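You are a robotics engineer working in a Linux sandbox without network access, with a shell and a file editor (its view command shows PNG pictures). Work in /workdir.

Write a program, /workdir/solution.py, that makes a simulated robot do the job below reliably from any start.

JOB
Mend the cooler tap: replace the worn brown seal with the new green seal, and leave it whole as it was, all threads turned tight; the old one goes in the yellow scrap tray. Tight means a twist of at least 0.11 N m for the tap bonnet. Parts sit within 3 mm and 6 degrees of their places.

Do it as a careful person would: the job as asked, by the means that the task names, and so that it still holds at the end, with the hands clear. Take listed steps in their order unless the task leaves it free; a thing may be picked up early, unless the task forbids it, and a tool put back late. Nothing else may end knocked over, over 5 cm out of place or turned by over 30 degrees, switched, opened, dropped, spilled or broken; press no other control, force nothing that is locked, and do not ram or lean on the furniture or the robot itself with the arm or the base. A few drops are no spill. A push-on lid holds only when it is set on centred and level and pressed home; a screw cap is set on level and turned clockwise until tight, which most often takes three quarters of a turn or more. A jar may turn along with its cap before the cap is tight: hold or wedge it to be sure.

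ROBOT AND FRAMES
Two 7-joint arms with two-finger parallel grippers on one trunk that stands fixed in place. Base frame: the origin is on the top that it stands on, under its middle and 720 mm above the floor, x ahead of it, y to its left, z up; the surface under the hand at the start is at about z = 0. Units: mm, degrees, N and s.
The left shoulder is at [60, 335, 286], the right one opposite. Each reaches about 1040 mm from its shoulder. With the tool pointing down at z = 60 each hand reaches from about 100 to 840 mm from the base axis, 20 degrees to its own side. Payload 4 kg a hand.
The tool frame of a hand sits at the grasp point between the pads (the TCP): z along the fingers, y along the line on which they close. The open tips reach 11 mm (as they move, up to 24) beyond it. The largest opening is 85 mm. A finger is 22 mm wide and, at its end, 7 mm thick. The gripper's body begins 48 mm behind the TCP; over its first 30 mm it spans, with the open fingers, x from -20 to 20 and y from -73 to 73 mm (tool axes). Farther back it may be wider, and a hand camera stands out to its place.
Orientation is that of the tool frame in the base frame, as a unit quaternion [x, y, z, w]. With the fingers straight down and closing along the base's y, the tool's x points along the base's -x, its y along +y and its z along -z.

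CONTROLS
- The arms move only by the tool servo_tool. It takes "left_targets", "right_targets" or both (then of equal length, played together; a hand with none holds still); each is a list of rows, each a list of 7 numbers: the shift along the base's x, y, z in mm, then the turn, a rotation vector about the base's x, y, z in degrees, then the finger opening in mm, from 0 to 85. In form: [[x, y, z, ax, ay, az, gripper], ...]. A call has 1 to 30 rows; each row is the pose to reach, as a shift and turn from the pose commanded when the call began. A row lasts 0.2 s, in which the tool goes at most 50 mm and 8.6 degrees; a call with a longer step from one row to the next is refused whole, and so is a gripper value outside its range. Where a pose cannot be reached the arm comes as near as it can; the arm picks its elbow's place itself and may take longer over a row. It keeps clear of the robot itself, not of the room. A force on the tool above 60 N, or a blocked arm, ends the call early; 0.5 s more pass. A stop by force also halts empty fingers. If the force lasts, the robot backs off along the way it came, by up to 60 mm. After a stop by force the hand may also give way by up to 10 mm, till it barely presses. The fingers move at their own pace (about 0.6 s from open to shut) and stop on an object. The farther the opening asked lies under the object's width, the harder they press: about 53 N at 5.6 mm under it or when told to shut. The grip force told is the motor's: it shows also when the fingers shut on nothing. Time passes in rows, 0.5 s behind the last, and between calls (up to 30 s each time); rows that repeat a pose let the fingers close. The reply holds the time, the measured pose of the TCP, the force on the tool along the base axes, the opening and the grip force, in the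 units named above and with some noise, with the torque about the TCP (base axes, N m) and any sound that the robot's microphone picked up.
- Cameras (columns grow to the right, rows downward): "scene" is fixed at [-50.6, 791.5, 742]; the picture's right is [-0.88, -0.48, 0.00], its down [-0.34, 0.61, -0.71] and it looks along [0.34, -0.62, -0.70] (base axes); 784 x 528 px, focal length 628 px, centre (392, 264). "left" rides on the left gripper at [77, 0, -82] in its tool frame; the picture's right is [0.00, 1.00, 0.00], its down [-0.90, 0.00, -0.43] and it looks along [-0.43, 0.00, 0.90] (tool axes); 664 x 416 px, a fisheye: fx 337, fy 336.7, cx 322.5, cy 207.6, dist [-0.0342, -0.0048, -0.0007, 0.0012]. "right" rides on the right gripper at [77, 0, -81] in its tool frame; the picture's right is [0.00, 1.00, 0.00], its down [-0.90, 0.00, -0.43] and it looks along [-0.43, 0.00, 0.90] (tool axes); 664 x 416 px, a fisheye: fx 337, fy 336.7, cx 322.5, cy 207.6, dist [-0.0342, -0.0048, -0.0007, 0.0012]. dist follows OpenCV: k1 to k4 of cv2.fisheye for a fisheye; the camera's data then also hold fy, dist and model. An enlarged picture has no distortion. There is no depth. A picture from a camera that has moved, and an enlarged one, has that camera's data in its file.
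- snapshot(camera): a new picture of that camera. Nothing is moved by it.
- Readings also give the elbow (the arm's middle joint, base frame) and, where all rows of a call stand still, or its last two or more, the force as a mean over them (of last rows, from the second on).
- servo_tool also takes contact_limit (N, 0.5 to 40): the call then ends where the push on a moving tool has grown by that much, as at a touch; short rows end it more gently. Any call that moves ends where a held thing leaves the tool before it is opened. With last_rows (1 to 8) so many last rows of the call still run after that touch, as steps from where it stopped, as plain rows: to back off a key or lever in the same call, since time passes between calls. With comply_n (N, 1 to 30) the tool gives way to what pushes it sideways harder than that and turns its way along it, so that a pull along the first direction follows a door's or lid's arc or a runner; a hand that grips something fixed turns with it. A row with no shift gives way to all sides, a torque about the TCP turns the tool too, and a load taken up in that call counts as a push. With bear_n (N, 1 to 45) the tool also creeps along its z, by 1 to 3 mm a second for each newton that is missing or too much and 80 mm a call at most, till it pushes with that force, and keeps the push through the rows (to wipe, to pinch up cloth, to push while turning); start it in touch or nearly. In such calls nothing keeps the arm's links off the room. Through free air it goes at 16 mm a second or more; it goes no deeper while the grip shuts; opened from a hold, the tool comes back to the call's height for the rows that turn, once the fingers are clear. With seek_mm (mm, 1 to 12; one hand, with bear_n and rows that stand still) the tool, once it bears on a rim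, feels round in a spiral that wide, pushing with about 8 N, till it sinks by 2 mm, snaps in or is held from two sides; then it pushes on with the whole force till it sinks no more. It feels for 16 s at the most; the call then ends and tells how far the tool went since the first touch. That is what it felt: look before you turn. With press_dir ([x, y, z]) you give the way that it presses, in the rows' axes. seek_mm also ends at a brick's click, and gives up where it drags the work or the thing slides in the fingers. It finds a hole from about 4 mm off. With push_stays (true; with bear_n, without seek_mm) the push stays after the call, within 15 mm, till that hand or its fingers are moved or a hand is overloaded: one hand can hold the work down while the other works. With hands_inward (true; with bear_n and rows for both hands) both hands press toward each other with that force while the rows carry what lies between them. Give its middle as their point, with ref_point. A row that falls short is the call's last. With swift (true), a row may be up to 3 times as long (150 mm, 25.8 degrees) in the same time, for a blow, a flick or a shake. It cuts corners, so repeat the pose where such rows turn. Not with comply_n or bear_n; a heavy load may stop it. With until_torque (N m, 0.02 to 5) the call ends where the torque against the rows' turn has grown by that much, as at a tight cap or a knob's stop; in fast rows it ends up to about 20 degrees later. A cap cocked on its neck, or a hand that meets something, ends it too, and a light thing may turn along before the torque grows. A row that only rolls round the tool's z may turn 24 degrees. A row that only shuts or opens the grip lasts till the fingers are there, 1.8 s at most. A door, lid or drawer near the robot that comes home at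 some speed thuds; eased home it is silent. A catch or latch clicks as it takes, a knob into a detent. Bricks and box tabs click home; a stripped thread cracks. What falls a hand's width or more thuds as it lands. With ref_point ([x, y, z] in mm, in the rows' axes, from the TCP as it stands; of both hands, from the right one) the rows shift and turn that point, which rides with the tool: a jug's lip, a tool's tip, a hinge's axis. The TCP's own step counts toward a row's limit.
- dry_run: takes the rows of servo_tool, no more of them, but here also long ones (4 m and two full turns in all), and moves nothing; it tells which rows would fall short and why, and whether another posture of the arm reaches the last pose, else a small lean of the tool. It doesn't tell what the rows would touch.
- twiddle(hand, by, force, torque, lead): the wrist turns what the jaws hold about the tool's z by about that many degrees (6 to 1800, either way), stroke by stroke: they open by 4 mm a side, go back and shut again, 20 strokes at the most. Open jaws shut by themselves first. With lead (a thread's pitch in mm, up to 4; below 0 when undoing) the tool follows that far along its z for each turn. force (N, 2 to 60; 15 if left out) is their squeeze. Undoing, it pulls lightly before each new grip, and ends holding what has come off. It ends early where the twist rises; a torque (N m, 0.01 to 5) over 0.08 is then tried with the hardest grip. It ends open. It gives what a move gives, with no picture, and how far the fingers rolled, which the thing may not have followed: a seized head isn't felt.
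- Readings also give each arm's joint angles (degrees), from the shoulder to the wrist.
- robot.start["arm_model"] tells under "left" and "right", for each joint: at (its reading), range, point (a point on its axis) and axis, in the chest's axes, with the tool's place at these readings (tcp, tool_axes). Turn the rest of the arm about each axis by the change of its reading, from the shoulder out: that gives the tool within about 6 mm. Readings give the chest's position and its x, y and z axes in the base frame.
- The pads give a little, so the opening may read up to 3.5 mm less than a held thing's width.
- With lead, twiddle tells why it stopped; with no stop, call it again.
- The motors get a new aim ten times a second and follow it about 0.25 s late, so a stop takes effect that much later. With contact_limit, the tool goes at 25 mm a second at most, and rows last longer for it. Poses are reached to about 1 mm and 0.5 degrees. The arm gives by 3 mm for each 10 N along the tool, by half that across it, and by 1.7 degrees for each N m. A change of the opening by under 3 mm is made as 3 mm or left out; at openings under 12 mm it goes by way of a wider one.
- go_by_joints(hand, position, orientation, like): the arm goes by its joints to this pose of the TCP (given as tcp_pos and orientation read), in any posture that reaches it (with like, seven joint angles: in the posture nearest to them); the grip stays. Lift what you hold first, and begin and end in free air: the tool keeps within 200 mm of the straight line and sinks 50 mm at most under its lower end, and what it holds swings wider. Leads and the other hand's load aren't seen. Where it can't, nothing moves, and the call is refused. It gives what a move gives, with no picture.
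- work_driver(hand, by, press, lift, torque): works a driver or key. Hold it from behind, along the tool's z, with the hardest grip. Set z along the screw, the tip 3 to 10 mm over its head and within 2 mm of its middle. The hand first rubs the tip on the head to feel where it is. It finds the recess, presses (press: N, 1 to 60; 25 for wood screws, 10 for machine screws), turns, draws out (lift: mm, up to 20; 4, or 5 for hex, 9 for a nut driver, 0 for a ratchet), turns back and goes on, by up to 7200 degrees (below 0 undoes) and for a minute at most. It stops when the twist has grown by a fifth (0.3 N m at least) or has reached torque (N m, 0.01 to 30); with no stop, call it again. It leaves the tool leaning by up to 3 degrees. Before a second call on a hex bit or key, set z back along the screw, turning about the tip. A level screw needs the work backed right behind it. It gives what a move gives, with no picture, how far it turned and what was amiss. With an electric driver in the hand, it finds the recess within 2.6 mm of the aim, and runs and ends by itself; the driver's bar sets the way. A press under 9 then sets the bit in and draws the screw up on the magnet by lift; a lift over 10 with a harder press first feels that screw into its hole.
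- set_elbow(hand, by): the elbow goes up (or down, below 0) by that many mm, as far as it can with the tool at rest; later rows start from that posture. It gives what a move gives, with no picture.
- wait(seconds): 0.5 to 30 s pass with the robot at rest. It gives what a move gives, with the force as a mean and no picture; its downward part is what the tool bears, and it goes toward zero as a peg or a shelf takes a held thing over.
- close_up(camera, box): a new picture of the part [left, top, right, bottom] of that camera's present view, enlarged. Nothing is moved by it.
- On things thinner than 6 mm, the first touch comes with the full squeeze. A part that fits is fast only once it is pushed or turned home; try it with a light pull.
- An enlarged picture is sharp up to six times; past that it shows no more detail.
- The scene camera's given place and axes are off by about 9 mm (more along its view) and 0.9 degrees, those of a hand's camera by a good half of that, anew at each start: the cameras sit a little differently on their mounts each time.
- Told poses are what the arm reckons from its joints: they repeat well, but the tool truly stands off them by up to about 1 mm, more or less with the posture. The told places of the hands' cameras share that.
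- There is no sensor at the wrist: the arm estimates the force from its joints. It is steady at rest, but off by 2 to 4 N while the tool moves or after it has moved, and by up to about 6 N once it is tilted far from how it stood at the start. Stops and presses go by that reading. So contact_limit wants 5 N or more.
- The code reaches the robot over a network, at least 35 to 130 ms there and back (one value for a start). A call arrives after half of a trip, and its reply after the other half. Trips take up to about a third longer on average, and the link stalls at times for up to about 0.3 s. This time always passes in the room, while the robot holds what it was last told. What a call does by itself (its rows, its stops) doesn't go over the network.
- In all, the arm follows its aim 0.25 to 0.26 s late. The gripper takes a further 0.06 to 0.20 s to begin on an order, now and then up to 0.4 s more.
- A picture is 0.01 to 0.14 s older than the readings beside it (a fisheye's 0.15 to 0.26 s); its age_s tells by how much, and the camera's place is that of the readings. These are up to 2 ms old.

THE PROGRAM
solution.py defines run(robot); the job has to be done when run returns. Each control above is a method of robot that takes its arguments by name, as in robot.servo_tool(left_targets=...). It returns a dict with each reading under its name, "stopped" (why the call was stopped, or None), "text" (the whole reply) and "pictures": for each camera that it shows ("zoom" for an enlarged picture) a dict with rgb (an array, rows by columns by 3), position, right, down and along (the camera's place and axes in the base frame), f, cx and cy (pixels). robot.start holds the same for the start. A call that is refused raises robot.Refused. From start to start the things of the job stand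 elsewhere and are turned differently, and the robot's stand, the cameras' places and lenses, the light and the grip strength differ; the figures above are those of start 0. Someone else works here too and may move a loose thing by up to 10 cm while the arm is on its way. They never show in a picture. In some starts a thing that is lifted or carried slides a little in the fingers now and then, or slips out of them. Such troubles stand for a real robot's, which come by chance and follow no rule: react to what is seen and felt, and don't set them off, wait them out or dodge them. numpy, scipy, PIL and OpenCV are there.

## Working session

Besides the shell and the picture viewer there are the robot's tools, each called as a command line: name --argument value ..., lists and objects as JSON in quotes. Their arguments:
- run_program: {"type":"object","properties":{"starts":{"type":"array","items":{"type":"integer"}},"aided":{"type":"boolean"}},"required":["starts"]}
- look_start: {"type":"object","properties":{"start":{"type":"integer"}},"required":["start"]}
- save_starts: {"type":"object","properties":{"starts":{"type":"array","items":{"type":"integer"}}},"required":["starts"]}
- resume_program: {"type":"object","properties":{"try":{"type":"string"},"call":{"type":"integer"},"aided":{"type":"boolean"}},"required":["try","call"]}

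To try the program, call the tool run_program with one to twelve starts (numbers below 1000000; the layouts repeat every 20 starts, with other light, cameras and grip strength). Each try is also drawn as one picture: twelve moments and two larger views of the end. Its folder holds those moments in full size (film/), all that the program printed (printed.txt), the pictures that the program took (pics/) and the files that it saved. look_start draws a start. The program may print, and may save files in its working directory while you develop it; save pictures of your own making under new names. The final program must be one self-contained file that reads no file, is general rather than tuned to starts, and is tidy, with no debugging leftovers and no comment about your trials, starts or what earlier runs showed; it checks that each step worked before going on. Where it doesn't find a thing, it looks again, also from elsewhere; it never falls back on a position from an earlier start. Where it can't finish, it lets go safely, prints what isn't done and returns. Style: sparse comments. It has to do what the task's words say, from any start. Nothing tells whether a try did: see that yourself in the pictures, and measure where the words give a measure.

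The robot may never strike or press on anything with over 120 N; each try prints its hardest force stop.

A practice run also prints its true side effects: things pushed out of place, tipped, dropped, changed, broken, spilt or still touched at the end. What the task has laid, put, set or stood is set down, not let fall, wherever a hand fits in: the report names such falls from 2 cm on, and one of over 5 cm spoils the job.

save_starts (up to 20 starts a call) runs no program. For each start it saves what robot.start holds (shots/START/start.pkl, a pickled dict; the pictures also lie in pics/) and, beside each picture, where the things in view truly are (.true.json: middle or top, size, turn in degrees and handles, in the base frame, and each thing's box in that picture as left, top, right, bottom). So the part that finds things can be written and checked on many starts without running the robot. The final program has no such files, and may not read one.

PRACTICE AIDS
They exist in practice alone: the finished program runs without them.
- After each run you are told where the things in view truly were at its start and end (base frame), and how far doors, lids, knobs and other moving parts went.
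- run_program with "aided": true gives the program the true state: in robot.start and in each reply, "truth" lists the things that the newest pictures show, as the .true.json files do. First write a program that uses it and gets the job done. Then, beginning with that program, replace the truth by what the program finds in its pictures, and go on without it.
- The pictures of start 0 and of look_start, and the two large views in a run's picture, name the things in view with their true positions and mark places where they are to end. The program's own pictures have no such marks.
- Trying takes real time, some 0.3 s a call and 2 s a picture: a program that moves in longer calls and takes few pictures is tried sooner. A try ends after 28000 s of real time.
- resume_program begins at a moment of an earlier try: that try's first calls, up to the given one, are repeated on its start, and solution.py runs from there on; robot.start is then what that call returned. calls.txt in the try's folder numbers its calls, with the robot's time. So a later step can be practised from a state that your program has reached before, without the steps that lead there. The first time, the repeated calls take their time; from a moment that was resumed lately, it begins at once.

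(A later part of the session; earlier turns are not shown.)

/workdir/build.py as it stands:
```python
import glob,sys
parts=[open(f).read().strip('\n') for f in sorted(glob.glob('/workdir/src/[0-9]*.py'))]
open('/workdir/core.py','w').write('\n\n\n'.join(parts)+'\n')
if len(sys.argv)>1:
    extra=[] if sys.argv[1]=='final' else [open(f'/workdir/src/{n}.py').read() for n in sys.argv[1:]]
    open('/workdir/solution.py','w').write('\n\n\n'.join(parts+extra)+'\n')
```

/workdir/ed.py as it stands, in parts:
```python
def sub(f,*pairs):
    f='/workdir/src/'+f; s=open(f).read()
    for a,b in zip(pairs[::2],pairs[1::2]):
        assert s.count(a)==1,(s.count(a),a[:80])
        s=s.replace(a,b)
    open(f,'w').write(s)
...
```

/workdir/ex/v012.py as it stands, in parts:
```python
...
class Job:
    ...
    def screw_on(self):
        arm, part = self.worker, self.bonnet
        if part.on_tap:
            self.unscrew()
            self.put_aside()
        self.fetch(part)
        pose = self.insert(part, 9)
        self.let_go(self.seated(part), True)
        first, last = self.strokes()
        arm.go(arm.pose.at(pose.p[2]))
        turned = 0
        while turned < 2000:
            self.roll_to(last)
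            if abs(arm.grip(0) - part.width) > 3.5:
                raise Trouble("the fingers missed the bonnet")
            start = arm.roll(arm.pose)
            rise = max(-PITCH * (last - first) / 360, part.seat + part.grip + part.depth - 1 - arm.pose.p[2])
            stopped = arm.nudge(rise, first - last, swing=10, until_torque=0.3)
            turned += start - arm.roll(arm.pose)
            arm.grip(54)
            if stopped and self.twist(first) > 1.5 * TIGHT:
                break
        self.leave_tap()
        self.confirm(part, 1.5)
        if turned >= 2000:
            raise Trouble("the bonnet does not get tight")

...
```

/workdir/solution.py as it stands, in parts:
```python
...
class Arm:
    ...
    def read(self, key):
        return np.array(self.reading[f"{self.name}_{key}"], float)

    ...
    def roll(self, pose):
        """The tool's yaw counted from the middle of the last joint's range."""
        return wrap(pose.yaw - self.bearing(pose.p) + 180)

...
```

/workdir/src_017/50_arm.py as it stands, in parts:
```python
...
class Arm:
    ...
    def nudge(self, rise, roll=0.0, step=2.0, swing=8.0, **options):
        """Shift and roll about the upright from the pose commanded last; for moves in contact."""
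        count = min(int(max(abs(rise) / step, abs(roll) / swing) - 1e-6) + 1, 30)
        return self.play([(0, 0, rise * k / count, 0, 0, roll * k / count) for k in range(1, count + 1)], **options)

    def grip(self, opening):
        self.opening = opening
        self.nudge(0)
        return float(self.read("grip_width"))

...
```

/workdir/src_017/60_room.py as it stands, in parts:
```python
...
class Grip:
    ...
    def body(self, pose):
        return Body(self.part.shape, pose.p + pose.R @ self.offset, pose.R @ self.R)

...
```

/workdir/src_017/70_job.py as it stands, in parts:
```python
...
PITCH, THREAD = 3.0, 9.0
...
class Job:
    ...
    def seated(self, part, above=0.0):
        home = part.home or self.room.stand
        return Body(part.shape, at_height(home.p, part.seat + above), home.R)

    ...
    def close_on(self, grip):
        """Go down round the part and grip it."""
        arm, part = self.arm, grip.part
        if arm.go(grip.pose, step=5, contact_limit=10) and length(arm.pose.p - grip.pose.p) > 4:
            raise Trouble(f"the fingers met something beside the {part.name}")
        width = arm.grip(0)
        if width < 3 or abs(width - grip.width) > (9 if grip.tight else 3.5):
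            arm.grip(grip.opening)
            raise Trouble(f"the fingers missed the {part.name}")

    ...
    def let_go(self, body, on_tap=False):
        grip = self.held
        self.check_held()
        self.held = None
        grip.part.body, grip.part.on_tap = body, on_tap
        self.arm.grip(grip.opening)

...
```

```bash
cd /workdir && sed -n 421,900p src/70_job.py; cat src/dev.py
```

```text
            if not self.set_down(spots):
                raise GiveUp(f"there is no room to put the {grip.part.name} down")

    def take_off(self, part):
        """Lift a part off the tap."""
        if part is self.bonnet:
            return self.unscrew()
        arm = self.worker
        arm.opening = part.opening
        pose = self.over_tap(part).raised(part.body.p[2] - part.seat)
        if part is self.paddle:
            pose = Pose(pose.p, pose.yaw + wrap(2 * (heading(part.body.R[:, 0]) - pose.yaw)) / 2)
            arm.go(pose.at(HOVER_Z))
        grip = Grip(part, part.body, pose, part.width)
        self.close_on(grip)
        self.hold(grip, arm.pose)
        arm.nudge(12, step=3)
        arm.go(arm.pose.at(HOVER_Z), step=15)
        self.check_held()

    def fetch(self, part):
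        """Get the part upright into the working hand, shifting or righting it first if need be."""
        for _ in range(7):
            if part.body is None:
                self.search(part)
            if part.on_tap:
                self.take_off(part)
            elif part.body.upright and self.pick([self.worker], part.plain_grips(part.body, [0])):
                return
            else:
                self.pick_anyhow(part)
            self.put_aside()
        raise Trouble(f"the {part.name} could not be righted")

    def pick_anyhow(self, part):
        """Take up a part that lies badly, if possible so that it is righted in setting it down."""
        body, spots = part.body, self.room.spots(self.worker, [part.body])
        if not (not body.upright and self.pick(self.arms, part.righting_grips(body, RIGHTING_TILTS), spots)
                or self.pick(self.arms, part.plain_grips(body, TILTS), spots)
                or self.pick(self.arms, part.tight_grips(body, TILTS), spots)):
            raise GiveUp(f"the {part.name} lies where no hand can take it")

    def insert(self, part, rest=0.0):
        """Lower the held part onto the tap until it rests so far above its seat."""
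        arm, grip = self.arm, self.held
        pose = self.over_tap(part)
        pose = grip.placing(self.room.stand.p + (part.seat + rest) * UP, pose.yaw)
        if part is self.paddle:
            pose = grip.placing(self.seated(part).p, pose.yaw + wrap(heading(self.room.stand.R[:, 0])
                                                                     - heading(grip.body(pose).R[:, 0])))
        entry = 64 if part.shape is SEAL else 101
        above = pose.raised(entry - part.seat - rest + 8)
        arm.go(above.at(max(above.p[2], HOVER_Z)))
        arm.go(above, step=5, contact_limit=10)
        arm.settle(above)
        high = self.lower(pose, 8)
        if high > 9 or part is self.bonnet:
            arm.play([np.zeros(6)] * 5, bear_n=8, seek_mm=4)
            high = arm.pose.p[2] - pose.p[2]
        if high > 9:
            raise Trouble(f"the {part.name} does not go onto the tap")
        return pose

    def confirm(self, part, within=3.0):
        """Draw the open hand up and see that the part sits in its seat."""
        self.arm.go(self.arm.pose.at(HOVER_Z), step=20)
        self.over_tap(part)
        part.body = self.on_axis(part)
        part.on_tap = part.body is not None
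        part.last_seen = self.room.stand.p
        if not part.on_tap or part.body.p[2] > part.seat + within:
            raise Trouble(f"the {part.name} is not in its seat")

    def strokes(self):
        """The widest range of rolls, up to 240 degrees, that the hand can turn through on the bonnet."""
        arm, rolls = self.arm, np.arange(-130, 131, 10)
        point = self.room.stand.p + 82 * UP
        costs = self.room.cost(arm, [arm.rolled(point, roll) for roll in rolls], 56, self.tap_bodies())
        runs = [(min(j - i, 24), -costs[i:j + 1].max(), i, j) for i in range(len(rolls)) for j in range(i + 4, len(rolls))
                if j - i <= 24 and np.isfinite(costs[i:j + 1]).all()]
        if not runs:
            raise GiveUp("there is no room to turn the bonnet")
        _, _, i, j = max(runs)
        return float(rolls[i]), float(rolls[j])

    def regrip(self, roll):
        """Open the hand, roll it round the bonnet and grip again."""
        arm, part = self.arm, self.bonnet
        arm.grip(54)
        arm.nudge(0, roll - arm.roll(arm.pose), swing=20)
        arm.go(arm.rolled(at_height(self.room.stand.p, part.body.p[2] + part.grip), roll))
        if abs(arm.grip(0) - part.width) > 3.5:
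            raise Trouble("the fingers missed the bonnet")

    def stroke(self, by, **options):
        """Turn the bonnet, following its thread; True if the twist stopped it."""
        arm, part = self.arm, self.bonnet
        before, rise = arm.roll(arm.pose), max(PITCH * by / 360, part.seat - part.body.p[2])
        stopped = arm.nudge(rise, by, **options)
        part.body.p[2] = min(part.body.p[2] + rise * (arm.roll(arm.pose) - before) / by, part.seat + THREAD)
        return stopped

    def twist(self):
        """Turn the gripped bonnet on by small steps and let go; gives the twist that it withstood."""
        def bear(roll):
            self.arm.play([(0, 0, 0, 0, 0, roll)] * 5)
            return float(self.arm.read("torque")[2])

        rest = held = bear(0)
        for _ in range(7):
            if held - rest < 3 * TIGHT:
                held = bear(-2)
        self.arm.grip(54)
        return held - bear(0)

    # ------------------------------------------------------------ the steps

    def remove(self, part):
        if part.body is None:
            self.search(part)
        if part.on_tap:
            self.arm.opening = part.opening
            self.over_tap(part)
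            if part is self.spring:
                self.measure_axis(RIM, 0, [part.body, self.old_seal.body])
            elif part.home is None:
                if part is self.paddle:
                    self.measure_axis(HEAD, 0, spins=[UP])
                else:
                    self.measure_axis(BONNET, part.seat, [self.old_seal.body])
                part.home = self.room.stand
            self.take_off(part)
            self.put_aside()

    def unscrew(self):
        arm, part = self.arm, self.bonnet
        arm.opening = part.opening
        self.over_tap(part)
        first, last = self.strokes()
        pose = arm.rolled(part.body.world(part.grip * UP), first)
        arm.go(pose.at(HOVER_Z))
        self.close_on(Grip(part, part.body, pose, part.width))
        for _ in range(int(2200 / (last - first))):
            self.stroke(last - first, swing=20)
            if part.body.p[2] > part.seat + THREAD - 2:
                pose = arm.pose
                if not arm.nudge(6, contact_limit=7):
                    self.hold(Grip(part, part.body, pose, part.width), pose)
                    arm.go(arm.pose.at(HOVER_Z), step=15)
                    self.check_held()
                    return
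                arm.go(pose)
            self.regrip(first)
        raise Trouble("the bonnet does not come off")

    def in_tray(self, part):
        return self.room.tray is not None and self.room.tray.shape is TRAY and part.body is not None and not part.on_tap \
            and (np.abs(self.room.tray.local(part.body.world(part.middle))[:2]) < [52, 37]).all()

    def scrap(self):
        part = self.old_seal
        for _ in range(6):
            if part.body is None:
                self.search(part)
            if part.on_tap:
                self.arm.opening = part.opening
                self.over_tap(part)
                self.measure_axis(RIM, 0, [part.body])
                self.take_off(part)
                self.find_tray()
            else:
                self.find_tray()
                if self.in_tray(part):
                    return
                if self.pick(self.arms, part.plain_grips(part.body, TILTS), [(0, self.room.tray.p + 4 * UP)]):
                    self.find_tray()
                else:
                    self.pick_anyhow(part)
            if not self.set_down([(0, self.room.tray.p + 4 * UP)], check=False):
                self.put_aside((self.room.stand.p + self.room.tray.p) / 2)
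                continue
            point = part.last_seen = part.body.world(part.middle)
            part.body = self.recognise(part, self.find_tray(), point, 15)
            if self.in_tray(part):
                return
        raise GiveUp("the worn seal cannot be brought to the tray")

    def install(self, part):
        self.fetch(part)
        self.insert(part)
        self.let_go(self.seated(part), True)
        self.confirm(part)

    def screw_on(self):
        arm, part = self.worker, self.bonnet
        self.fetch(part)
        self.insert(part, THREAD)
        first, last = self.strokes()
        start = min(first - arm.roll(arm.pose), -30)
        arm.nudge(0, start, bear_n=6, until_torque=0.35)
        self.let_go(self.seated(part, THREAD + PITCH * start / 360), True)
        for count in range(int(1500 / (last - first)) + 8):
            self.regrip(last - 4 * (count % 4))
            stopped = self.stroke(first - arm.roll(arm.pose), swing=10, until_torque=0.35)
            if stopped or part.body.p[2] < part.seat + 0.1:
                self.regrip(max(arm.roll(arm.pose), first + 20))
                twist = self.twist()
                if twist > TIGHT + TWIST_DOUBT:
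                    self.confirm(part)
                    print(f"the bonnet withstands {twist:.2f} N m")
                    return
        raise Trouble("the bonnet does not get tight")

    def press_paddle(self):
        arm, part = self.worker, self.paddle
        self.fetch(part)
        self.insert(part)
        clicked = "snap" in str(arm.reading.get("heard"))
        for force in (30, 40):
            if not clicked:
                arm.nudge(-18, step=1.5, contact_limit=force)
                clicked = "snap" in str(arm.reading.get("heard"))
        self.let_go(self.seated(part), True)
        self.confirm(part, 2.0)
        if abs(wrap(heading(part.body.R[:, 0]) - heading(self.room.stand.R[:, 0]))) > 3.5:
            raise Trouble("the paddle points the wrong way")
        if not clicked:
            raise Trouble("the paddle did not click home")

    def recover(self, trouble):
        """Get the hand free and empty after a step that went wrong."""
        arm = self.arm
        if self.held is not None and (isinstance(trouble, Dropped) or not self.holding()):
            self.held.part.last_seen = arm.pose.p
            arm.opening, self.held = self.held.opening, None
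            arm.call("wait", seconds=2.0)
        if self.held is None:
            arm.grip(max(arm.opening, float(arm.read("grip_width")) + 14) if arm.read("grip_width") < 70 else 85)
        pose = arm.pose
        if pose.p[2] < HOVER_Z - 20:
            arm.go(pose.backed(NEARBY), pose.hover(), step=15)
        if self.held is not None:
            self.put_aside()

    def attempt(self, step):
        trouble = None
        for _ in range(14):
            try:
                if trouble is not None:
                    self.recover(trouble)
                return step()
            except (Trouble, self.robot.Refused) as error:
                trouble = error
                print(f"{error}; trying again")
        raise GiveUp(str(trouble))

    def stop_safely(self):
        try:
            if self.held is not None:
                self.lower(self.arm.pose.at(20), 0)
                self.held = None
            if self.arm is not None:
                self.recover(None)
                self.withdraw()
        except (Trouble, GiveUp, self.robot.Refused) as error:
            print(f"the hand could not be drawn back: {error}")

    def run(self):
        steps = [("find the tap", self.survey),
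                 ("pull the paddle", lambda: self.remove(self.paddle)),
                 ("unscrew the bonnet", lambda: self.remove(self.bonnet)),
                 ("take the spring out", lambda: self.remove(self.spring)),
                 ("scrap the worn seal", self.scrap),
                 ("put the new seal in", lambda: self.install(self.new_seal)),
                 ("put the spring in", lambda: self.install(self.spring)),
                 ("screw the bonnet tight", self.screw_on),
                 ("press the paddle on", self.press_paddle)]
        for done, (name, step) in enumerate(steps):
            try:
                self.attempt(step)
            except GiveUp as reason:
                print(f"Stopped: {reason}. Not done: {', '.join(name for name, _ in steps[done:])}.")
                break
            print(f"done: {name}")
        self.stop_safely()


def run(robot):
    Job(robot).run()
# ---- development only: logging against the truth
import pickle, time, traceback, sys, zlib
np.set_printoptions(suppress=True, precision=1, linewidth=200)
NAMES = {'paddle': 'blue tap paddle', 'bonnet': 'tap bonnet', 'spring': 'tap spring', 'worn seal': 'worn brown seal', 'new seal': 'new green seal'}
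class D: t = 0; T = {}; log = []; job = None; rel = None; held = None; calls = 0; trace = []; drop = 0; salt = 0; most = 3; rng = None; due = None
def say(*a): print(f'[{D.t:5.0f} #{D.calls}]', *a)
def where(name):
    t = D.T.get(name); return t and f"{name} {t['centre']} tilt {t['tilt']} yaw {t['yaw']}"
class Spy:
    def __init__(s, r): s.r = r; s.start = r.start; s.Refused = r.Refused; s.note(r.start)
    def note(s, r):
        D.t = r.get('time', D.t); j = D.job
        held = NAMES[j.held.part.name] if j and j.held else None
        if held != D.held:
            D.rel = None; D.held = held; D.due = None
            if held and D.most > 0 and D.rng.uniform() < D.drop: D.due = int(D.rng.integers(5, 32))
        for t in r.get('truth', []):
            if 'centre' not in t or t['name'] == 'thing': continue
            o = D.T.get(t['name']); D.T[t['name']] = t
            if t['name'] == held:
                h = j.arm.name
                if h + '_tcp_pos' not in r: continue
                R = Rotation.from_quat(r[h + '_orientation']).as_matrix()
                rel = np.r_[(np.array(t['centre']) - r[h + '_tcp_pos']) @ R, t['tilt'] if abs(j.held.tilt - j.held.pose.tilt) < 5 else 0]
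                if D.rel is None: D.rel = rel
                elif np.abs(rel - D.rel).max() > 2.6 and abs(j.held.pose.tilt) < 5: say('SLID', held, D.rel, rel, 'at', r[h + '_tcp_pos']); D.rel = rel
            elif o and np.abs(np.array(o['centre']) - t['centre']).max() > 12: say('MOVED', t['name'], o['centre'], t['centre'], 'tilt', t['tilt'], 'yaw', t['yaw'])
    def __getattr__(s, k):
        def f(**a):
            h = a.get('hand') or ('left' if 'left_targets' in a else 'right'); fake = False
            if k == 'servo_tool' and D.due is not None and D.job.held and len(a) == 1 and a[h + '_targets'][-1][6] == 0:
                rows = a[h + '_targets']
                if D.due < len(rows):
                    rows = rows[:D.due + 2]
                    for row in rows[D.due:]: row[6] = D.job.held.opening
                    a = {h + '_targets': rows}; fake = True; D.due = None; D.most -= 1
                else: D.due -= len(rows)
            try: r = getattr(s.r, k)(**a)
            except s.Refused as e: say('REFUSED', k, e); raise
            D.calls += 1
            if k == 'dry_run':
                for q in r:
                    if 'fall short' in q: say('dry', str(r[q])[:200])
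                return r
            if fake: r = dict(r, stopped='PROVOKED: the held thing left the tool'); D.rel = None
            s.note(r)
            if h + '_tcp_pos' in r and k != 'snapshot':
                D.trace.append(f"#{D.calls} t{D.t:.0f} {sys._getframe(3).f_code.co_name}/{sys._getframe(4).f_code.co_name} {k} {h} {r[h + '_tcp_pos']} F{r[h + '_ft_force']} T{r[h + '_torque']} w{r[h + '_grip_width']} j{np.round(r[h + '_joint angles']).astype(int)} | " + ' '.join(f"{n[:3]}{D.T[m]['centre']}/{D.T[m]['tilt']}" for n, m in NAMES.items() if m in D.T) + ' ' + str(r['stopped'] or '')[:60])
            if k in ('servo_tool', 'go_by_joints') and (r['stopped'] or r.get('heard') or 'out of reach' in r['text'] or k == 'go_by_joints'):
                say(k, {q: v for q, v in a.items() if q in ('contact_limit', 'until_torque', 'seek_mm')}, h, r[h + '_tcp_pos'], 'F', r[h + '_ft_force'], 'Tz', r[h + '_torque'][2], 'w', r[h + '_grip_width'], np.round(r[h + '_joint angles']).astype(int), (r['stopped'] or '')[:200].replace('the force on the tool changed by as much as was asked', 'TOUCH').split('; the')[0], r.get('heard', ''), 'OOR' * ('out of reach' in r['text']))
            return r
        return f
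_fit = fit
def fit(views, guesses, reach, slides=LEVEL, spins=(), others=()):
    t = time.process_time(); body, score = _fit(views, guesses, reach, slides, spins, others)
    shape = [k for k, v in globals().items() if v is body.shape][0]; fr = sys._getframe(1)
    part = fr.f_locals.get('part'); name = NAMES[part.name] if part else {'TRAY': 'yellow scrap tray'}.get(shape, 'tap bonnet')
    tr = D.T.get(name) if shape != 'RIM' else D.T.get('worn brown seal'); hull = body.shape.hull; c = body.world((hull.min(0) + hull.max(0)) / 2 if shape not in ('HEAD', 'STEM') else [0, 0, 69 if shape == 'HEAD' else 30.5])
    say('fit', fr.f_code.co_name, shape, 'p', body.p, 'yaw', round(heading(body.R[:, 0]), 1), 'up', round(body.R[2, 2], 2), 'score', round(score, 2), f"err {c - tr['centre']} {tr['yaw']} {tr['tilt']}" if tr else '', 'cpu', round(time.process_time() - t, 1), 'log', len(D.log))
    v = views[0]
    D.log.append(dict(fn=fr.f_code.co_name, name=name, shape=shape, jpg=cv2.imencode('.png', (v.rgb - 3).astype(np.uint8))[1], cam=dict(p=v.p, R=v.R, focal=v.focal, centre=v.centre, dist=v.dist, grey=v.grey), hand=(v.hand.p, v.hand.R, float(D.job.arm.read('grip_width'))), guess=[(g.p, g.R) for g in guesses], args=(reach, slides, spins), others=[([k for k, w in globals().items() if w is o.shape][0], o.p.copy(), o.R) for o in others], body=(body.p.copy(), body.R), score=score, truth=tr))
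    return body, score
_cal = calibrate
def calibrate(views, centre):
    m = _cal(views, centre); say('calibrate', centre, len(views), None if m is None else np.round(m, 2).tolist(), views[0].grey); return m
def _trace(cls, n):
    f = getattr(cls, n)
    def g(s, *a, **k):
        name = s.held.part.name if s.held else None
        r = f(s, *a, **k); name = name or (s.held.part.name if s.held else a and getattr(a[0], 'name', None))
        say(n, '->', r.p if isinstance(r, Pose) else r, s.arm.name, s.arm.pose.p, round(s.arm.roll(s.arm.pose)), round(s.arm.pose.tilt), 'TIGHT' * bool(s.held and s.held.tight), '|', where(NAMES.get(name)) if name else ''); return r
    setattr(cls, n, g)
for _n in ('pick', 'set_down', 'twist', 'strokes', 'search', 'insert'): _trace(Job, _n)
_bare = Job.is_bare
def _is_bare(s, spot):
    r = _bare(s, spot)
    if not r: say('NOT BARE', spot)
    return r
Job.is_bare = _is_bare
def begin(robot):
    D.rng = np.random.default_rng(zlib.crc32(str(robot.start['left_tcp_pos'] + robot.start['right_tcp_pos']).encode()) + D.salt)
    D.real = time.time(); D.job = Job(Spy(robot)); return D.job
def end():
    pickle.dump(D.log, open('log.pkl', 'wb')); open('trace.txt', 'w').write('\n'.join(D.trace)); say('END real', round(time.time() - D.real), '|', *[where(n) for n in NAMES.values()]); print(' ' * 3000)
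def run(robot):
    try: begin(robot).run()
    except Exception: traceback.print_exc(file=sys.stdout)
    end()
```

```bash
cd /workdir && cat ed.py && cat sh.sh && cat > /tmp/e1.py <<'EOF'
from ed import *
sub('70_job.py',
'''        if width < 3 or abs(width - grip.width) > (9 if grip.tight else 3.5):''',
'''        if width < 3 or abs(width - grip.width) > (3.5 if part.body.upright and not grip.tight else 9):''',
'''        for force in (30, 40):
            if not clicked:
                arm.nudge(-18, step=1.5, contact_limit=force)
                clicked = "snap" in str(arm.reading.get("heard"))
''',
'''        for force in (30, 40, 15):
            if not clicked:
                arm.nudge(-18, step=1.5, contact_limit=force)
                clicked = "snap" in str(arm.reading.get("heard"))
''')
EOF
grep -h "contact_limit': [34]0" runs/017_start*/printed.txt | head -40
```

```text
def sub(f,*pairs):
    f='/workdir/src/'+f; s=open(f).read()
    for a,b in zip(pairs[::2],pairs[1::2]):
        assert s.count(a)==1,(s.count(a),a[:80])
        s=s.replace(a,b)
    open(f,'w').write(s)
def func(f,name,new):
    """replace a def (method or function) by name"""
    import re
    f='/workdir/src/'+f; s=open(f).read()
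    m=list(re.finditer(r'^( *)def '+name+r'\(',s,re.M)); assert len(m)==1,(name,len(m)); m=m[0]
    e=re.compile(r'\n+(?= {0,%d}[^ \n])'%len(m.group(1))).search(s,m.end())
    end=e.start() if e else len(s.rstrip('\n'))
    if new: s=s[:m.start()]+new.strip('\n')+s[end:]
    else: s=s[:m.start()]+s[e.end():]
    open(f,'w').write(s)
#!/bin/bash
# sh.sh RUN : short story of each start
for d in /workdir/runs/$1_*; do echo "== $(basename $d) $(grep -c '^done' $d/printed.txt) done; $(grep END $d/printed.txt)"; grep -E "SLID|MOVED|PROVOKED|trying again|Stopped|Traceback|Error|REFUSED|NOT BARE|OOR|dry|could not|blocked" $d/printed.txt | cut -c1-${2:-200} | head -${3:-8}; done
[  564 #354] servo_tool {'contact_limit': 30} right [188.6, 0.2, 114.4] F [-0.3, -3.1, 5.1] Tz 0.06 w 20.0 [ 69  23   1 120  -1  37 -66] stopped in row 10 (right hand): TOUCH  
[  567 #355] servo_tool {'contact_limit': 40} right [188.6, -0.2, 110.7] F [-5.3, -6.9, 35.8] Tz 0.18 w 20.0 [ 70  23   2 120  -1  36 -66]  snap 
[  505 #303] servo_tool {'contact_limit': 30} right [349.9, -61.3, 110.5] F [-0.6, -0.2, 2.6] Tz 0.08 w 20.0 [ 25  30 -24 112  18  42  31] stopped in row 12 (right hand): TOUCH snap 
[  513 #314] servo_tool {'contact_limit': 30} right [350.8, -62.4, 113.1] F [-2.6, -1.6, 0.0] Tz 0.16 w 19.8 [ 29  28 -18 112  13  42  35] stopped in row 10 (right hand): TOUCH snap 
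[  492 #318] servo_tool {'contact_limit': 30} right [349.1, -62.3, 112.3] F [-0.7, 1.4, -1.5] Tz 0.4 w 19.9 [ 25  29 -24 112  17  42  30] stopped in row 11 (right hand): TOUCH snap 
[  572 #370] servo_tool {'contact_limit': 30} right [349.3, -61.8, 112.3] F [-0.9, 1.4, 0.7] Tz 0.32 w 19.9 [  70   30   38  114  -27   45 -107] stopped in row 10 (right hand): TOUCH snap 
[  665 #394] servo_tool {'contact_limit': 40} right [237.7, 300.8, 111.6] F [-4.6, -19.2, 46.5] Tz -0.08 w 20.0 [ 79  57  14  50 -12  73 -68]  snap 
[  789 #460] servo_tool {'contact_limit': 40} right [288.9, 300.1, 110.8] F [-3.5, -21.0, 46.2] Tz -0.15 w 20.0 [ 64  61 -18  43  17  77 104]  snap 
[  510 #338] servo_tool {'contact_limit': 30} right [350.3, -61.5, 113.9] F [-1.2, -1.7, 1.7] Tz -0.03 w 19.9 [ 22  30 -29 112  21  44  28] stopped in row 10 (right hand): TOUCH  
[  513 #339] servo_tool {'contact_limit': 40} right [349.9, -61.4, 110.5] F [-7.0, -7.2, 35.9] Tz 0.08 w 19.9 [ 22  31 -29 112  21  43  28]  snap 
[  560 #347] servo_tool {'contact_limit': 30} left [188.5, -0.3, 110.7] F [0.1, 0.1, 1.3] Tz -0.16 w 20.0 [ 76  23  10 120  -6  37 -63] stopped in row 12 (left hand): TOUCH snap 
[  561 #351] servo_tool {'contact_limit': 30} right [287.5, 299.7, 113.0] F [-4.4, -10.1, 23.1] Tz -0.03 w 20.0 [ 74  60  12  45 -10  76 -66]  snap 
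[  499 #310] servo_tool {'contact_limit': 30} right [350.1, -61.8, 113.5] F [-1.9, -0.1, 1.9] Tz 0.09 w 20.0 [ 27  29 -21 112  15  42  33] stopped in row 11 (right hand): TOUCH snap 
[  698 #436] servo_tool {'contact_limit': 40} left [238.0, -349.9, 110.7] F [-5.0, 16.7, 43.3] Tz 0.22 w 20.0 [ 78  67  14  28 -13  85 -73]  snap 
[  559 #366] servo_tool {'contact_limit': 30} left [188.9, 0.2, 110.3] F [1.8, 0.5, 0.8] Tz 0.1 w 20.0 [ 75  23   9 120  -5  37 -63] stopped in row 12 (left hand): TOUCH snap 
```

```bash
cd /workdir && cat > /tmp/e1.py <<'EOF'
from ed import *
sub('70_job.py',
'''        if width < 3 or abs(width - grip.width) > (9 if grip.tight else 3.5):''',
'''        if width < 3 or abs(width - grip.width) > (3.5 if part.body.upright and not grip.tight else 9):''',
'''        for force in (30, 40):
            if not clicked:
                arm.nudge(-18, step=1.5, contact_limit=force)
                clicked = "snap" in str(arm.reading.get("heard"))
''',
'''        for depth, push in ((18, {"contact_limit": 30}), (18, {"contact_limit": 40}), (8, {"bear_n": 45})):
            if not clicked:
                arm.nudge(-depth, step=1.5, **push)
                clicked = "snap" in str(arm.reading.get("heard"))
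''',
'''        start = min(first - arm.roll(arm.pose), -30)
        arm.nudge(0, start, bear_n=6, until_torque=0.35)
        self.let_go(self.seated(part, THREAD + PITCH * start / 360), True)
''',
'''        start = arm.roll(arm.pose)
        arm.nudge(0, min(first - start, -30), bear_n=6, until_torque=0.7)
        self.let_go(self.seated(part, THREAD + PITCH * (arm.roll(arm.pose) - start) / 360), True)
''')
EOF
PYTHONPATH=/workdir python3 /tmp/e1.py && python3 build.py final && python3 -c "import ast;ast.parse(open('solution.py').read())" && wc solution.py && tail -5 solution.py
```

```text
 1676  9474 81438 solution.py
        self.stop_safely()


def run(robot):
    Job(robot).run()
```

run_program --starts '[20,23,24,25,26,28,30,38,27,21,34,35]'

```text
start 20: the program ran to its end; ended at 794 s after 506 calls; force stops 0; side effects: none; picture: runs/018_start20/film.png
truly, at the start (base frame, mm): new green seal middle [195.0, 512.0, 31.0], turned -97.0 degrees; tap bonnet middle [238.0, 300.0, 69.0], turned -90.0 degrees; blue tap paddle middle [217.0, 300.0, 97.0], turned -90.0 degrees; yellow scrap tray inside top [258.0, 80.0, 4.0], turned -90.0 degrees; cooler tap leaflet middle [434.0, 402.0, 133.0], turned -84.0 degrees; yellow scrap tray middle [258.0, 80.0, 13.0], turned -90.0 degrees; thing middle [429.0, -221.0, 43.0], turned 180.0 degrees; thing middle [428.0, 821.0, 42.0], turned 180.0 degrees; thing middle [605.0, -219.0, 44.0], turned 180.0 degrees
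truly, at the end (base frame, mm): new green seal middle [238.0, 300.0, 71.0], turned -132.0 degrees; tap bonnet middle [238.0, 300.0, 69.0], turned 11.0 degrees; blue tap paddle middle [217.0, 300.0, 97.0], turned -89.0 degrees; worn brown seal middle [258.0, 82.0, 35.0], turned -104.0 degrees; yellow scrap tray inside top [258.0, 80.0, 4.0], turned -90.0 degrees; yellow scrap tray middle [258.0, 80.0, 13.0], turned -90.0 degrees; thing middle [429.0, -221.0, 43.0], turned 180.0 degrees
done: find the tap
done: pull the paddle
done: unscrew the bonnet
done: take the spring out
done: scrap the worn seal
a part slipped out of the fingers; trying again
done: put the new seal in
done: put the spring in
the bonnet withstands 0.66 N m
done: screw the bonnet tight
the paddle points the wrong way; trying again
done: press the paddle on

start 23: the program ran to its end; ended at 733 s after 472 calls; force stops 0; side effects: none; picture: runs/018_start23/film.png
truly, at the start (base frame, mm): new green seal middle [175.0, 21.0, 31.0], turned 116.0 degrees; tap bonnet middle [350.0, -62.0, 69.0], turned 0.0 degrees; blue tap paddle middle [350.0, -83.0, 97.0], turned 0.0 degrees; yellow scrap tray inside top [570.0, -42.0, 4.0], turned 0.0 degrees; cooler tap leaflet middle [433.0, 213.0, 133.0], turned -15.0 degrees; yellow scrap tray middle [570.0, -42.0, 13.0], turned 0.0 degrees
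truly, at the end (base frame, mm): new green seal middle [350.0, -62.0, 71.0], turned 85.0 degrees; tap bonnet middle [350.0, -62.0, 69.0], turned 89.0 degrees; blue tap paddle middle [350.0, -83.0, 97.0], turned 0.0 degrees; worn brown seal middle [571.0, -42.0, 35.0], turned -14.0 degrees; yellow scrap tray inside top [570.0, -42.0, 4.0], turned 0.0 degrees
done: find the tap
done: pull the paddle
done: unscrew the bonnet
done: take the spring out
done: scrap the worn seal
done: put the new seal in
done: put the spring in
the bonnet withstands 0.91 N m
done: screw the bonnet tight
a part slipped out of the fingers; trying again
the paddle points the wrong way; trying again
done: press the paddle on

start 24: the program ran to its end; ended at 604 s after 380 calls; force stops 0; side effects: none; picture: runs/018_start24/film.png
truly, at the start (base frame, mm): new green seal middle [162.0, 453.0, 31.0], turned 162.0 degrees; tap bonnet middle [238.0, 300.0, 69.0], turned -90.0 degrees; blue tap paddle middle [217.0, 300.0, 97.0], turned -90.0 degrees; yellow scrap tray inside top [258.0, 80.0, 4.0], turned -90.0 degrees; cooler tap leaflet middle [436.0, 397.0, 133.0], turned -94.0 degrees; thing middle [428.0, 821.0, 42.0], turned 180.0 degrees; yellow scrap tray middle [258.0, 80.0, 13.0], turned -90.0 degrees; thing middle [429.0, -221.0, 43.0], turned 180.0 degrees; thing middle [606.0, 822.0, 43.0], turned 180.0 degrees
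truly, at the end (base frame, mm): new green seal middle [238.0, 300.0, 71.0], turned -93.0 degrees; tap bonnet middle [238.0, 300.0, 69.0], turned 9.0 degrees; blue tap paddle middle [217.0, 300.0, 97.0], turned -89.0 degrees; worn brown seal middle [257.0, 81.0, 35.0], turned -105.0 degrees; yellow scrap tray inside top [258.0, 80.0, 4.0], turned -90.0 degrees; yellow scrap tray middle [258.0, 80.0, 13.0], turned -90.0 degrees
done: find the tap
done: pull the paddle
done: unscrew the bonnet
the place for the spring is not free; trying again
done: take the spring out
done: scrap the worn seal
done: put the new seal in
the spring is not as it was; trying again
done: put the spring in
the bonnet withstands 0.33 N m
done: screw the bonnet tight
done: press the paddle on

start 25: the program ran to its end; ended at 612 s after 372 calls; force stops 0; side effects: none; picture: runs/018_start25/film.png
truly, at the start (base frame, mm): new green seal middle [206.0, 414.0, 31.0], turned 152.0 degrees; tap bonnet middle [288.0, 300.0, 69.0], turned -90.0 degrees; blue tap paddle middle [267.0, 300.0, 97.0], turned -90.0 degrees; yellow scrap tray inside top [308.0, 80.0, 4.0], turned -90.0 degrees; cooler tap leaflet middle [526.0, 396.0, 133.0], turned -72.0 degrees; yellow scrap tray middle [308.0, 80.0, 13.0], turned -90.0 degrees; thing middle [479.0, -221.0, 43.0], turned 180.0 degrees
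truly, at the end (base frame, mm): new green seal middle [288.0, 299.0, 71.0], turned 106.0 degrees; tap bonnet middle [288.0, 300.0, 69.0], turned 1.0 degrees; blue tap paddle middle [267.0, 300.0, 97.0], turned -90.0 degrees; worn brown seal middle [309.0, 80.0, 35.0], turned -105.0 degrees; yellow scrap tray inside top [308.0, 80.0, 4.0], turned -90.0 degrees; yellow scrap tray middle [308.0, 80.0, 13.0], turned -90.0 degrees
done: find the tap
done: pull the paddle
done: unscrew the bonnet
done: take the spring out
done: scrap the worn seal
done: put the new seal in
done: put the spring in
the bonnet withstands 0.40 N m
done: screw the bonnet tight
done: press the paddle on

start 26: the program ran to its end; ended at 581 s after 341 calls; force stops 0; side effects: none; picture: runs/018_start26/film.png
truly, at the start (base frame, mm): new green seal middle [406.0, 329.0, 31.0], turned 110.0 degrees; tap bonnet middle [288.0, 300.0, 69.0], turned -90.0 degrees; blue tap paddle middle [267.0, 300.0, 97.0], turned -90.0 degrees; yellow scrap tray inside top [308.0, 80.0, 4.0], turned -90.0 degrees; yellow scrap tray middle [308.0, 80.0, 13.0], turned -90.0 degrees; thing middle [478.0, 821.0, 42.0], turned 180.0 degrees; cooler tap leaflet middle [567.0, 337.0, 133.0], turned -93.0 degrees; thing middle [479.0, -221.0, 43.0], turned 180.0 degrees; thing middle [656.0, 822.0, 43.0], turned 180.0 degrees
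truly, at the end (base frame, mm): new green seal middle [288.0, 300.0, 71.0], turned 138.0 degrees; tap bonnet middle [288.0, 300.0, 69.0], turned -33.0 degrees; blue tap paddle middle [267.0, 300.0, 97.0], turned -89.0 degrees; worn brown seal middle [306.0, 81.0, 35.0], turned -105.0 degrees; yellow scrap tray inside top [308.0, 80.0, 4.0], turned -90.0 degrees; yellow scrap tray middle [308.0, 80.0, 13.0], turned -90.0 degrees
done: find the tap
done: pull the paddle
done: unscrew the bonnet
done: take the spring out
done: scrap the worn seal
done: put the new seal in
done: put the spring in
the bonnet withstands 0.67 N m
done: screw the bonnet tight
done: press the paddle on

start 28: the program ran to its end; ended at 616 s after 379 calls; force stops 0; side effects: none; picture: runs/018_start28/film.png
truly, at the start (base frame, mm): new green seal middle [99.0, 215.0, 31.0], turned 94.0 degrees; tap bonnet middle [288.0, 300.0, 69.0], turned -90.0 degrees; blue tap paddle middle [267.0, 300.0, 97.0], turned -90.0 degrees; yellow scrap tray inside top [308.0, 80.0, 4.0], turned -90.0 degrees; thing middle [478.0, 821.0, 42.0], turned 180.0 degrees; yellow scrap tray middle [308.0, 80.0, 13.0], turned -90.0 degrees; cooler tap leaflet middle [577.0, 367.0, 133.0], turned -106.0 degrees; thing middle [656.0, 822.0, 43.0], turned 180.0 degrees; thing middle [479.0, -221.0, 43.0], turned 180.0 degrees
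truly, at the end (base frame, mm): new green seal middle [288.0, 300.0, 71.0], turned -179.0 degrees; tap bonnet middle [288.0, 300.0, 69.0], turned 3.0 degrees; blue tap paddle middle [267.0, 300.0, 97.0], turned -91.0 degrees; worn brown seal middle [308.0, 81.0, 35.0], turned -105.0 degrees; yellow scrap tray inside top [308.0, 80.0, 4.0], turned -90.0 degrees; yellow scrap tray middle [308.0, 80.0, 13.0], turned -90.0 degrees
done: find the tap
done: pull the paddle
done: unscrew the bonnet
done: take the spring out
done: scrap the worn seal
done: put the new seal in
done: put the spring in
the bonnet withstands 0.27 N m
done: screw the bonnet tight
done: press the paddle on

start 30: the program ran to its end; ended at 509 s after 321 calls; force stops 0; side effects: none; picture: runs/018_start30/film.png
truly, at the start (base frame, mm): new green seal middle [225.0, 11.0, 31.0], turned 110.0 degrees; tap bonnet middle [288.0, -200.0, 69.0], turned -90.0 degrees; blue tap paddle middle [267.0, -200.0, 97.0], turned -90.0 degrees; yellow scrap tray inside top [183.0, -132.0, 4.0], turned 67.0 degrees; cooler tap leaflet middle [509.0, -128.0, 133.0], turned -73.0 degrees; yellow scrap tray middle [183.0, -132.0, 13.0], turned 67.0 degrees; thing middle [479.0, -721.0, 43.0], turned 180.0 degrees
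truly, at the end (base frame, mm): tap bonnet middle [288.0, -200.0, 69.0], turned 12.0 degrees; blue tap paddle middle [267.0, -201.0, 97.0], turned -87.0 degrees; worn brown seal middle [182.0, -133.0, 35.0], turned -107.0 degrees; yellow scrap tray inside top [183.0, -132.0, 4.0], turned 67.0 degrees; cooler tap leaflet middle [509.0, -128.0, 133.0], turned -73.0 degrees
done: find the tap
done: pull the paddle
done: unscrew the bonnet
done: take the spring out
done: scrap the worn seal
done: put the new seal in
done: put the spring in
the bonnet withstands 0.46 N m
done: screw the bonnet tight
done: press the paddle on

start 38: the program ran to its end; ended at 510 s after 329 calls; force stops 0; side effects: none; picture: runs/018_start38/film.png
truly, at the start (base frame, mm): new green seal middle [223.0, -22.0, 31.0], turned -98.0 degrees; tap bonnet middle [350.0, -62.0, 69.0], turned 0.0 degrees; blue tap paddle middle [350.0, -83.0, 97.0], turned 0.0 degrees; yellow scrap tray inside top [570.0, -42.0, 4.0], turned 0.0 degrees; cooler tap leaflet middle [415.0, 197.0, 133.0], turned 15.0 degrees; yellow scrap tray middle [570.0, -42.0, 13.0], turned 0.0 degrees
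truly, at the end (base frame, mm): new green seal middle [350.0, -63.0, 71.0], turned -113.0 degrees; tap bonnet middle [350.0, -62.0, 69.0], turned 90.0 degrees; blue tap paddle middle [349.0, -83.0, 97.0], turned -2.0 degrees; worn brown seal middle [571.0, -41.0, 35.0], turned -16.0 degrees; yellow scrap tray inside top [570.0, -42.0, 4.0], turned 0.0 degrees
done: find the tap
done: pull the paddle
done: unscrew the bonnet
done: take the spring out
done: scrap the worn seal
done: put the new seal in
done: put the spring in
the bonnet withstands 0.78 N m
done: screw the bonnet tight
done: press the paddle on

start 27: the program ran to its end; ended at 604 s after 365 calls; force stops 0; side effects: none; picture: runs/018_start27/film.png
truly, at the start (base frame, mm): new green seal middle [391.0, -167.0, 31.0], turned -125.0 degrees; tap bonnet middle [238.0, -350.0, 69.0], turned -90.0 degrees; blue tap paddle middle [217.0, -350.0, 97.0], turned -90.0 degrees; yellow scrap tray inside top [258.0, -570.0, 4.0], turned -90.0 degrees; cooler tap leaflet middle [529.0, -280.0, 133.0], turned -91.0 degrees; thing middle [606.0, 172.0, 43.0], turned 180.0 degrees; thing middle [428.0, 171.0, 42.0], turned 180.0 degrees; yellow scrap tray middle [258.0, -570.0, 13.0], turned -90.0 degrees; thing middle [429.0, -871.0, 43.0], turned 180.0 degrees
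truly, at the end (base frame, mm): tap bonnet middle [238.0, -350.0, 69.0], turned 5.0 degrees; blue tap paddle middle [217.0, -350.0, 97.0], turned -91.0 degrees; worn brown seal middle [258.0, -571.0, 35.0], turned -95.0 degrees; yellow scrap tray inside top [258.0, -571.0, 4.0], turned -90.0 degrees; thing middle [428.0, 171.0, 42.0], turned 180.0 degrees
done: find the tap
done: pull the paddle
done: unscrew the bonnet
done: take the spring out
done: scrap the worn seal
done: put the new seal in
done: put the spring in
the bonnet withstands 0.67 N m
done: screw the bonnet tight
done: press the paddle on

start 21: the program ran to its end; ended at 556 s after 355 calls; force stops 0; side effects: none; picture: runs/018_start21/film.png
truly, at the start (base frame, mm): new green seal middle [199.0, 183.0, 31.0], turned 133.0 degrees; tap bonnet middle [188.0, 0.0, 69.0], turned -90.0 degrees; blue tap paddle middle [167.0, 0.0, 97.0], turned -90.0 degrees; yellow scrap tray inside top [208.0, -220.0, 4.0], turned -90.0 degrees; cooler tap leaflet middle [532.0, -87.0, 133.0], turned -89.0 degrees; yellow scrap tray middle [208.0, -220.0, 13.0], turned -90.0 degrees
truly, at the end (base frame, mm): new green seal middle [188.0, 1.0, 71.0], turned 160.0 degrees; tap bonnet middle [188.0, 0.0, 69.0], turned 18.0 degrees; blue tap paddle middle [167.0, 0.0, 97.0], turned -89.0 degrees; worn brown seal middle [209.0, -218.0, 35.0], turned -150.0 degrees; yellow scrap tray inside top [208.0, -220.0, 4.0], turned -90.0 degrees; cooler tap leaflet middle [532.0, -87.0, 133.0], turned -89.0 degrees
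done: find the tap
done: pull the paddle
done: unscrew the bonnet
done: take the spring out
done: scrap the worn seal
done: put the new seal in
done: put the spring in
the bonnet withstands 0.72 N m
done: screw the bonnet tight
done: press the paddle on

start 34: the program ran to its end; ended at 107 s after 83 calls; force stops 0; side effects: none; picture: runs/018_start34/film.png
truly, at the start (base frame, mm): new green seal middle [119.0, 276.0, 31.0], turned -124.0 degrees; tap bonnet middle [238.0, 300.0, 69.0], turned -90.0 degrees; blue tap paddle middle [217.0, 300.0, 97.0], turned -90.0 degrees; yellow scrap tray inside top [258.0, 80.0, 4.0], turned -90.0 degrees; yellow scrap tray middle [258.0, 80.0, 13.0], turned -90.0 degrees; cooler tap leaflet middle [498.0, 284.0, 133.0], turned -108.0 degrees; thing middle [428.0, 821.0, 42.0], turned 180.0 degrees; thing middle [429.0, -221.0, 43.0], turned 180.0 degrees; thing middle [606.0, 822.0, 43.0], turned 180.0 degrees
truly, at the end (base frame, mm): new green seal middle [119.0, 276.0, 31.0], turned -124.0 degrees; tap bonnet middle [238.0, 300.0, 69.0], turned -90.0 degrees; blue tap paddle middle [217.0, 300.0, 97.0], turned -90.0 degrees; yellow scrap tray inside top [258.0, 80.0, 4.0], turned -90.0 degrees; yellow scrap tray middle [258.0, 80.0, 13.0], turned -90.0 degrees
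Stopped: the right hand's camera could not be measured. Not done: find the tap, pull the paddle, unscrew the bonnet, take the spring out, scrap the worn seal, put the new seal in, put the spring in, screw the bonnet tight, press the paddle on.

start 35: the program ran to its end; ended at 572 s after 348 calls; force stops 0; side effects: none; picture: runs/018_start35/film.png
truly, at the start (base frame, mm): new green seal middle [172.0, 206.0, 31.0], turned 148.0 degrees; tap bonnet middle [288.0, 300.0, 69.0], turned -90.0 degrees; blue tap paddle middle [267.0, 300.0, 97.0], turned -90.0 degrees; yellow scrap tray inside top [308.0, 80.0, 4.0], turned -90.0 degrees; yellow scrap tray middle [308.0, 80.0, 13.0], turned -90.0 degrees; cooler tap leaflet middle [534.0, 385.0, 133.0], turned -77.0 degrees; thing middle [479.0, -221.0, 43.0], turned 180.0 degrees; thing middle [478.0, 821.0, 42.0], turned 180.0 degrees; thing middle [655.0, -219.0, 44.0], turned 180.0 degrees
truly, at the end (base frame, mm): new green seal middle [288.0, 300.0, 71.0], turned -153.0 degrees; tap bonnet middle [288.0, 300.0, 69.0], turned 37.0 degrees; blue tap paddle middle [267.0, 300.0, 97.0], turned -90.0 degrees; worn brown seal middle [308.0, 80.0, 35.0], turned -104.0 degrees; yellow scrap tray inside top [308.0, 80.0, 4.0], turned -90.0 degrees; yellow scrap tray middle [308.0, 80.0, 13.0], turned -90.0 degrees
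done: find the tap
done: pull the paddle
done: unscrew the bonnet
done: take the spring out
done: scrap the worn seal
done: put the new seal in
done: put the spring in
the bonnet withstands 0.36 N m
done: screw the bonnet tight
done: press the paddle on
```

```bash
cd /workdir; cp -r src src_018; ls runs/018_start34 runs/018_start34/pics | head -80; cat runs/018_start34/calls.txt | cut -c1-160 | head -40
```

```text
runs/018_start34:
calls.txt
film
film.png
pics
printed.txt
solution.py

runs/018_start34/pics:
000_left.json
000_left.png
000_right.json
000_right.png
000_scene.json
000_scene.png
003_scene.json
003_scene.png
013_right.json
013_right.png
017_right.json
017_right.png
022_right.json
022_right.png
026_right.json
026_right.png
032_right.json
032_right.png
037_right.json
037_right.png
041_right.json
041_right.png
046_right.json
046_right.png
050_right.json
050_right.png
055_right.json
055_right.png
060_right.json
060_right.png
064_right.json
064_right.png
069_right.json
069_right.png
073_right.json
073_right.png
078_right.json
078_right.png
082_right.json
082_right.png
087_right.json
087_right.png
091_right.json
091_right.png
1 1.7 s servo_tool
2 3.1 s servo_tool
3 3.1 s snapshot
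4 12.0 s go_by_joints
5 15.5 s go_by_joints
6 22.8 s go_by_joints
7 23.5 s dry_run
8 30.1 s servo_tool
9 30.8 s servo_tool
10 30.9 s snapshot
11 31.0 s dry_run
12 32.5 s servo_tool
13 33.3 s servo_tool
14 33.3 s snapshot
15 33.5 s dry_run
16 36.0 s servo_tool
17 36.7 s servo_tool
18 36.8 s snapshot
19 36.9 s dry_run
20 39.2 s servo_tool
21 40.0 s servo_tool
22 40.1 s snapshot
23 40.2 s dry_run
24 46.3 s servo_tool
25 48.0 s set_elbow
26 48.7 s servo_tool
27 48.8 s snapshot
28 48.9 s dry_run
29 51.3 s servo_tool
30 52.0 s servo_tool
31 52.1 s snapshot
32 52.4 s dry_run
33 55.0 s servo_tool
34 55.8 s servo_tool
35 55.8 s snapshot
36 55.9 s dry_run
37 57.5 s servo_tool
38 58.2 s servo_tool
39 58.3 s snapshot
40 58.4 s dry_run
```

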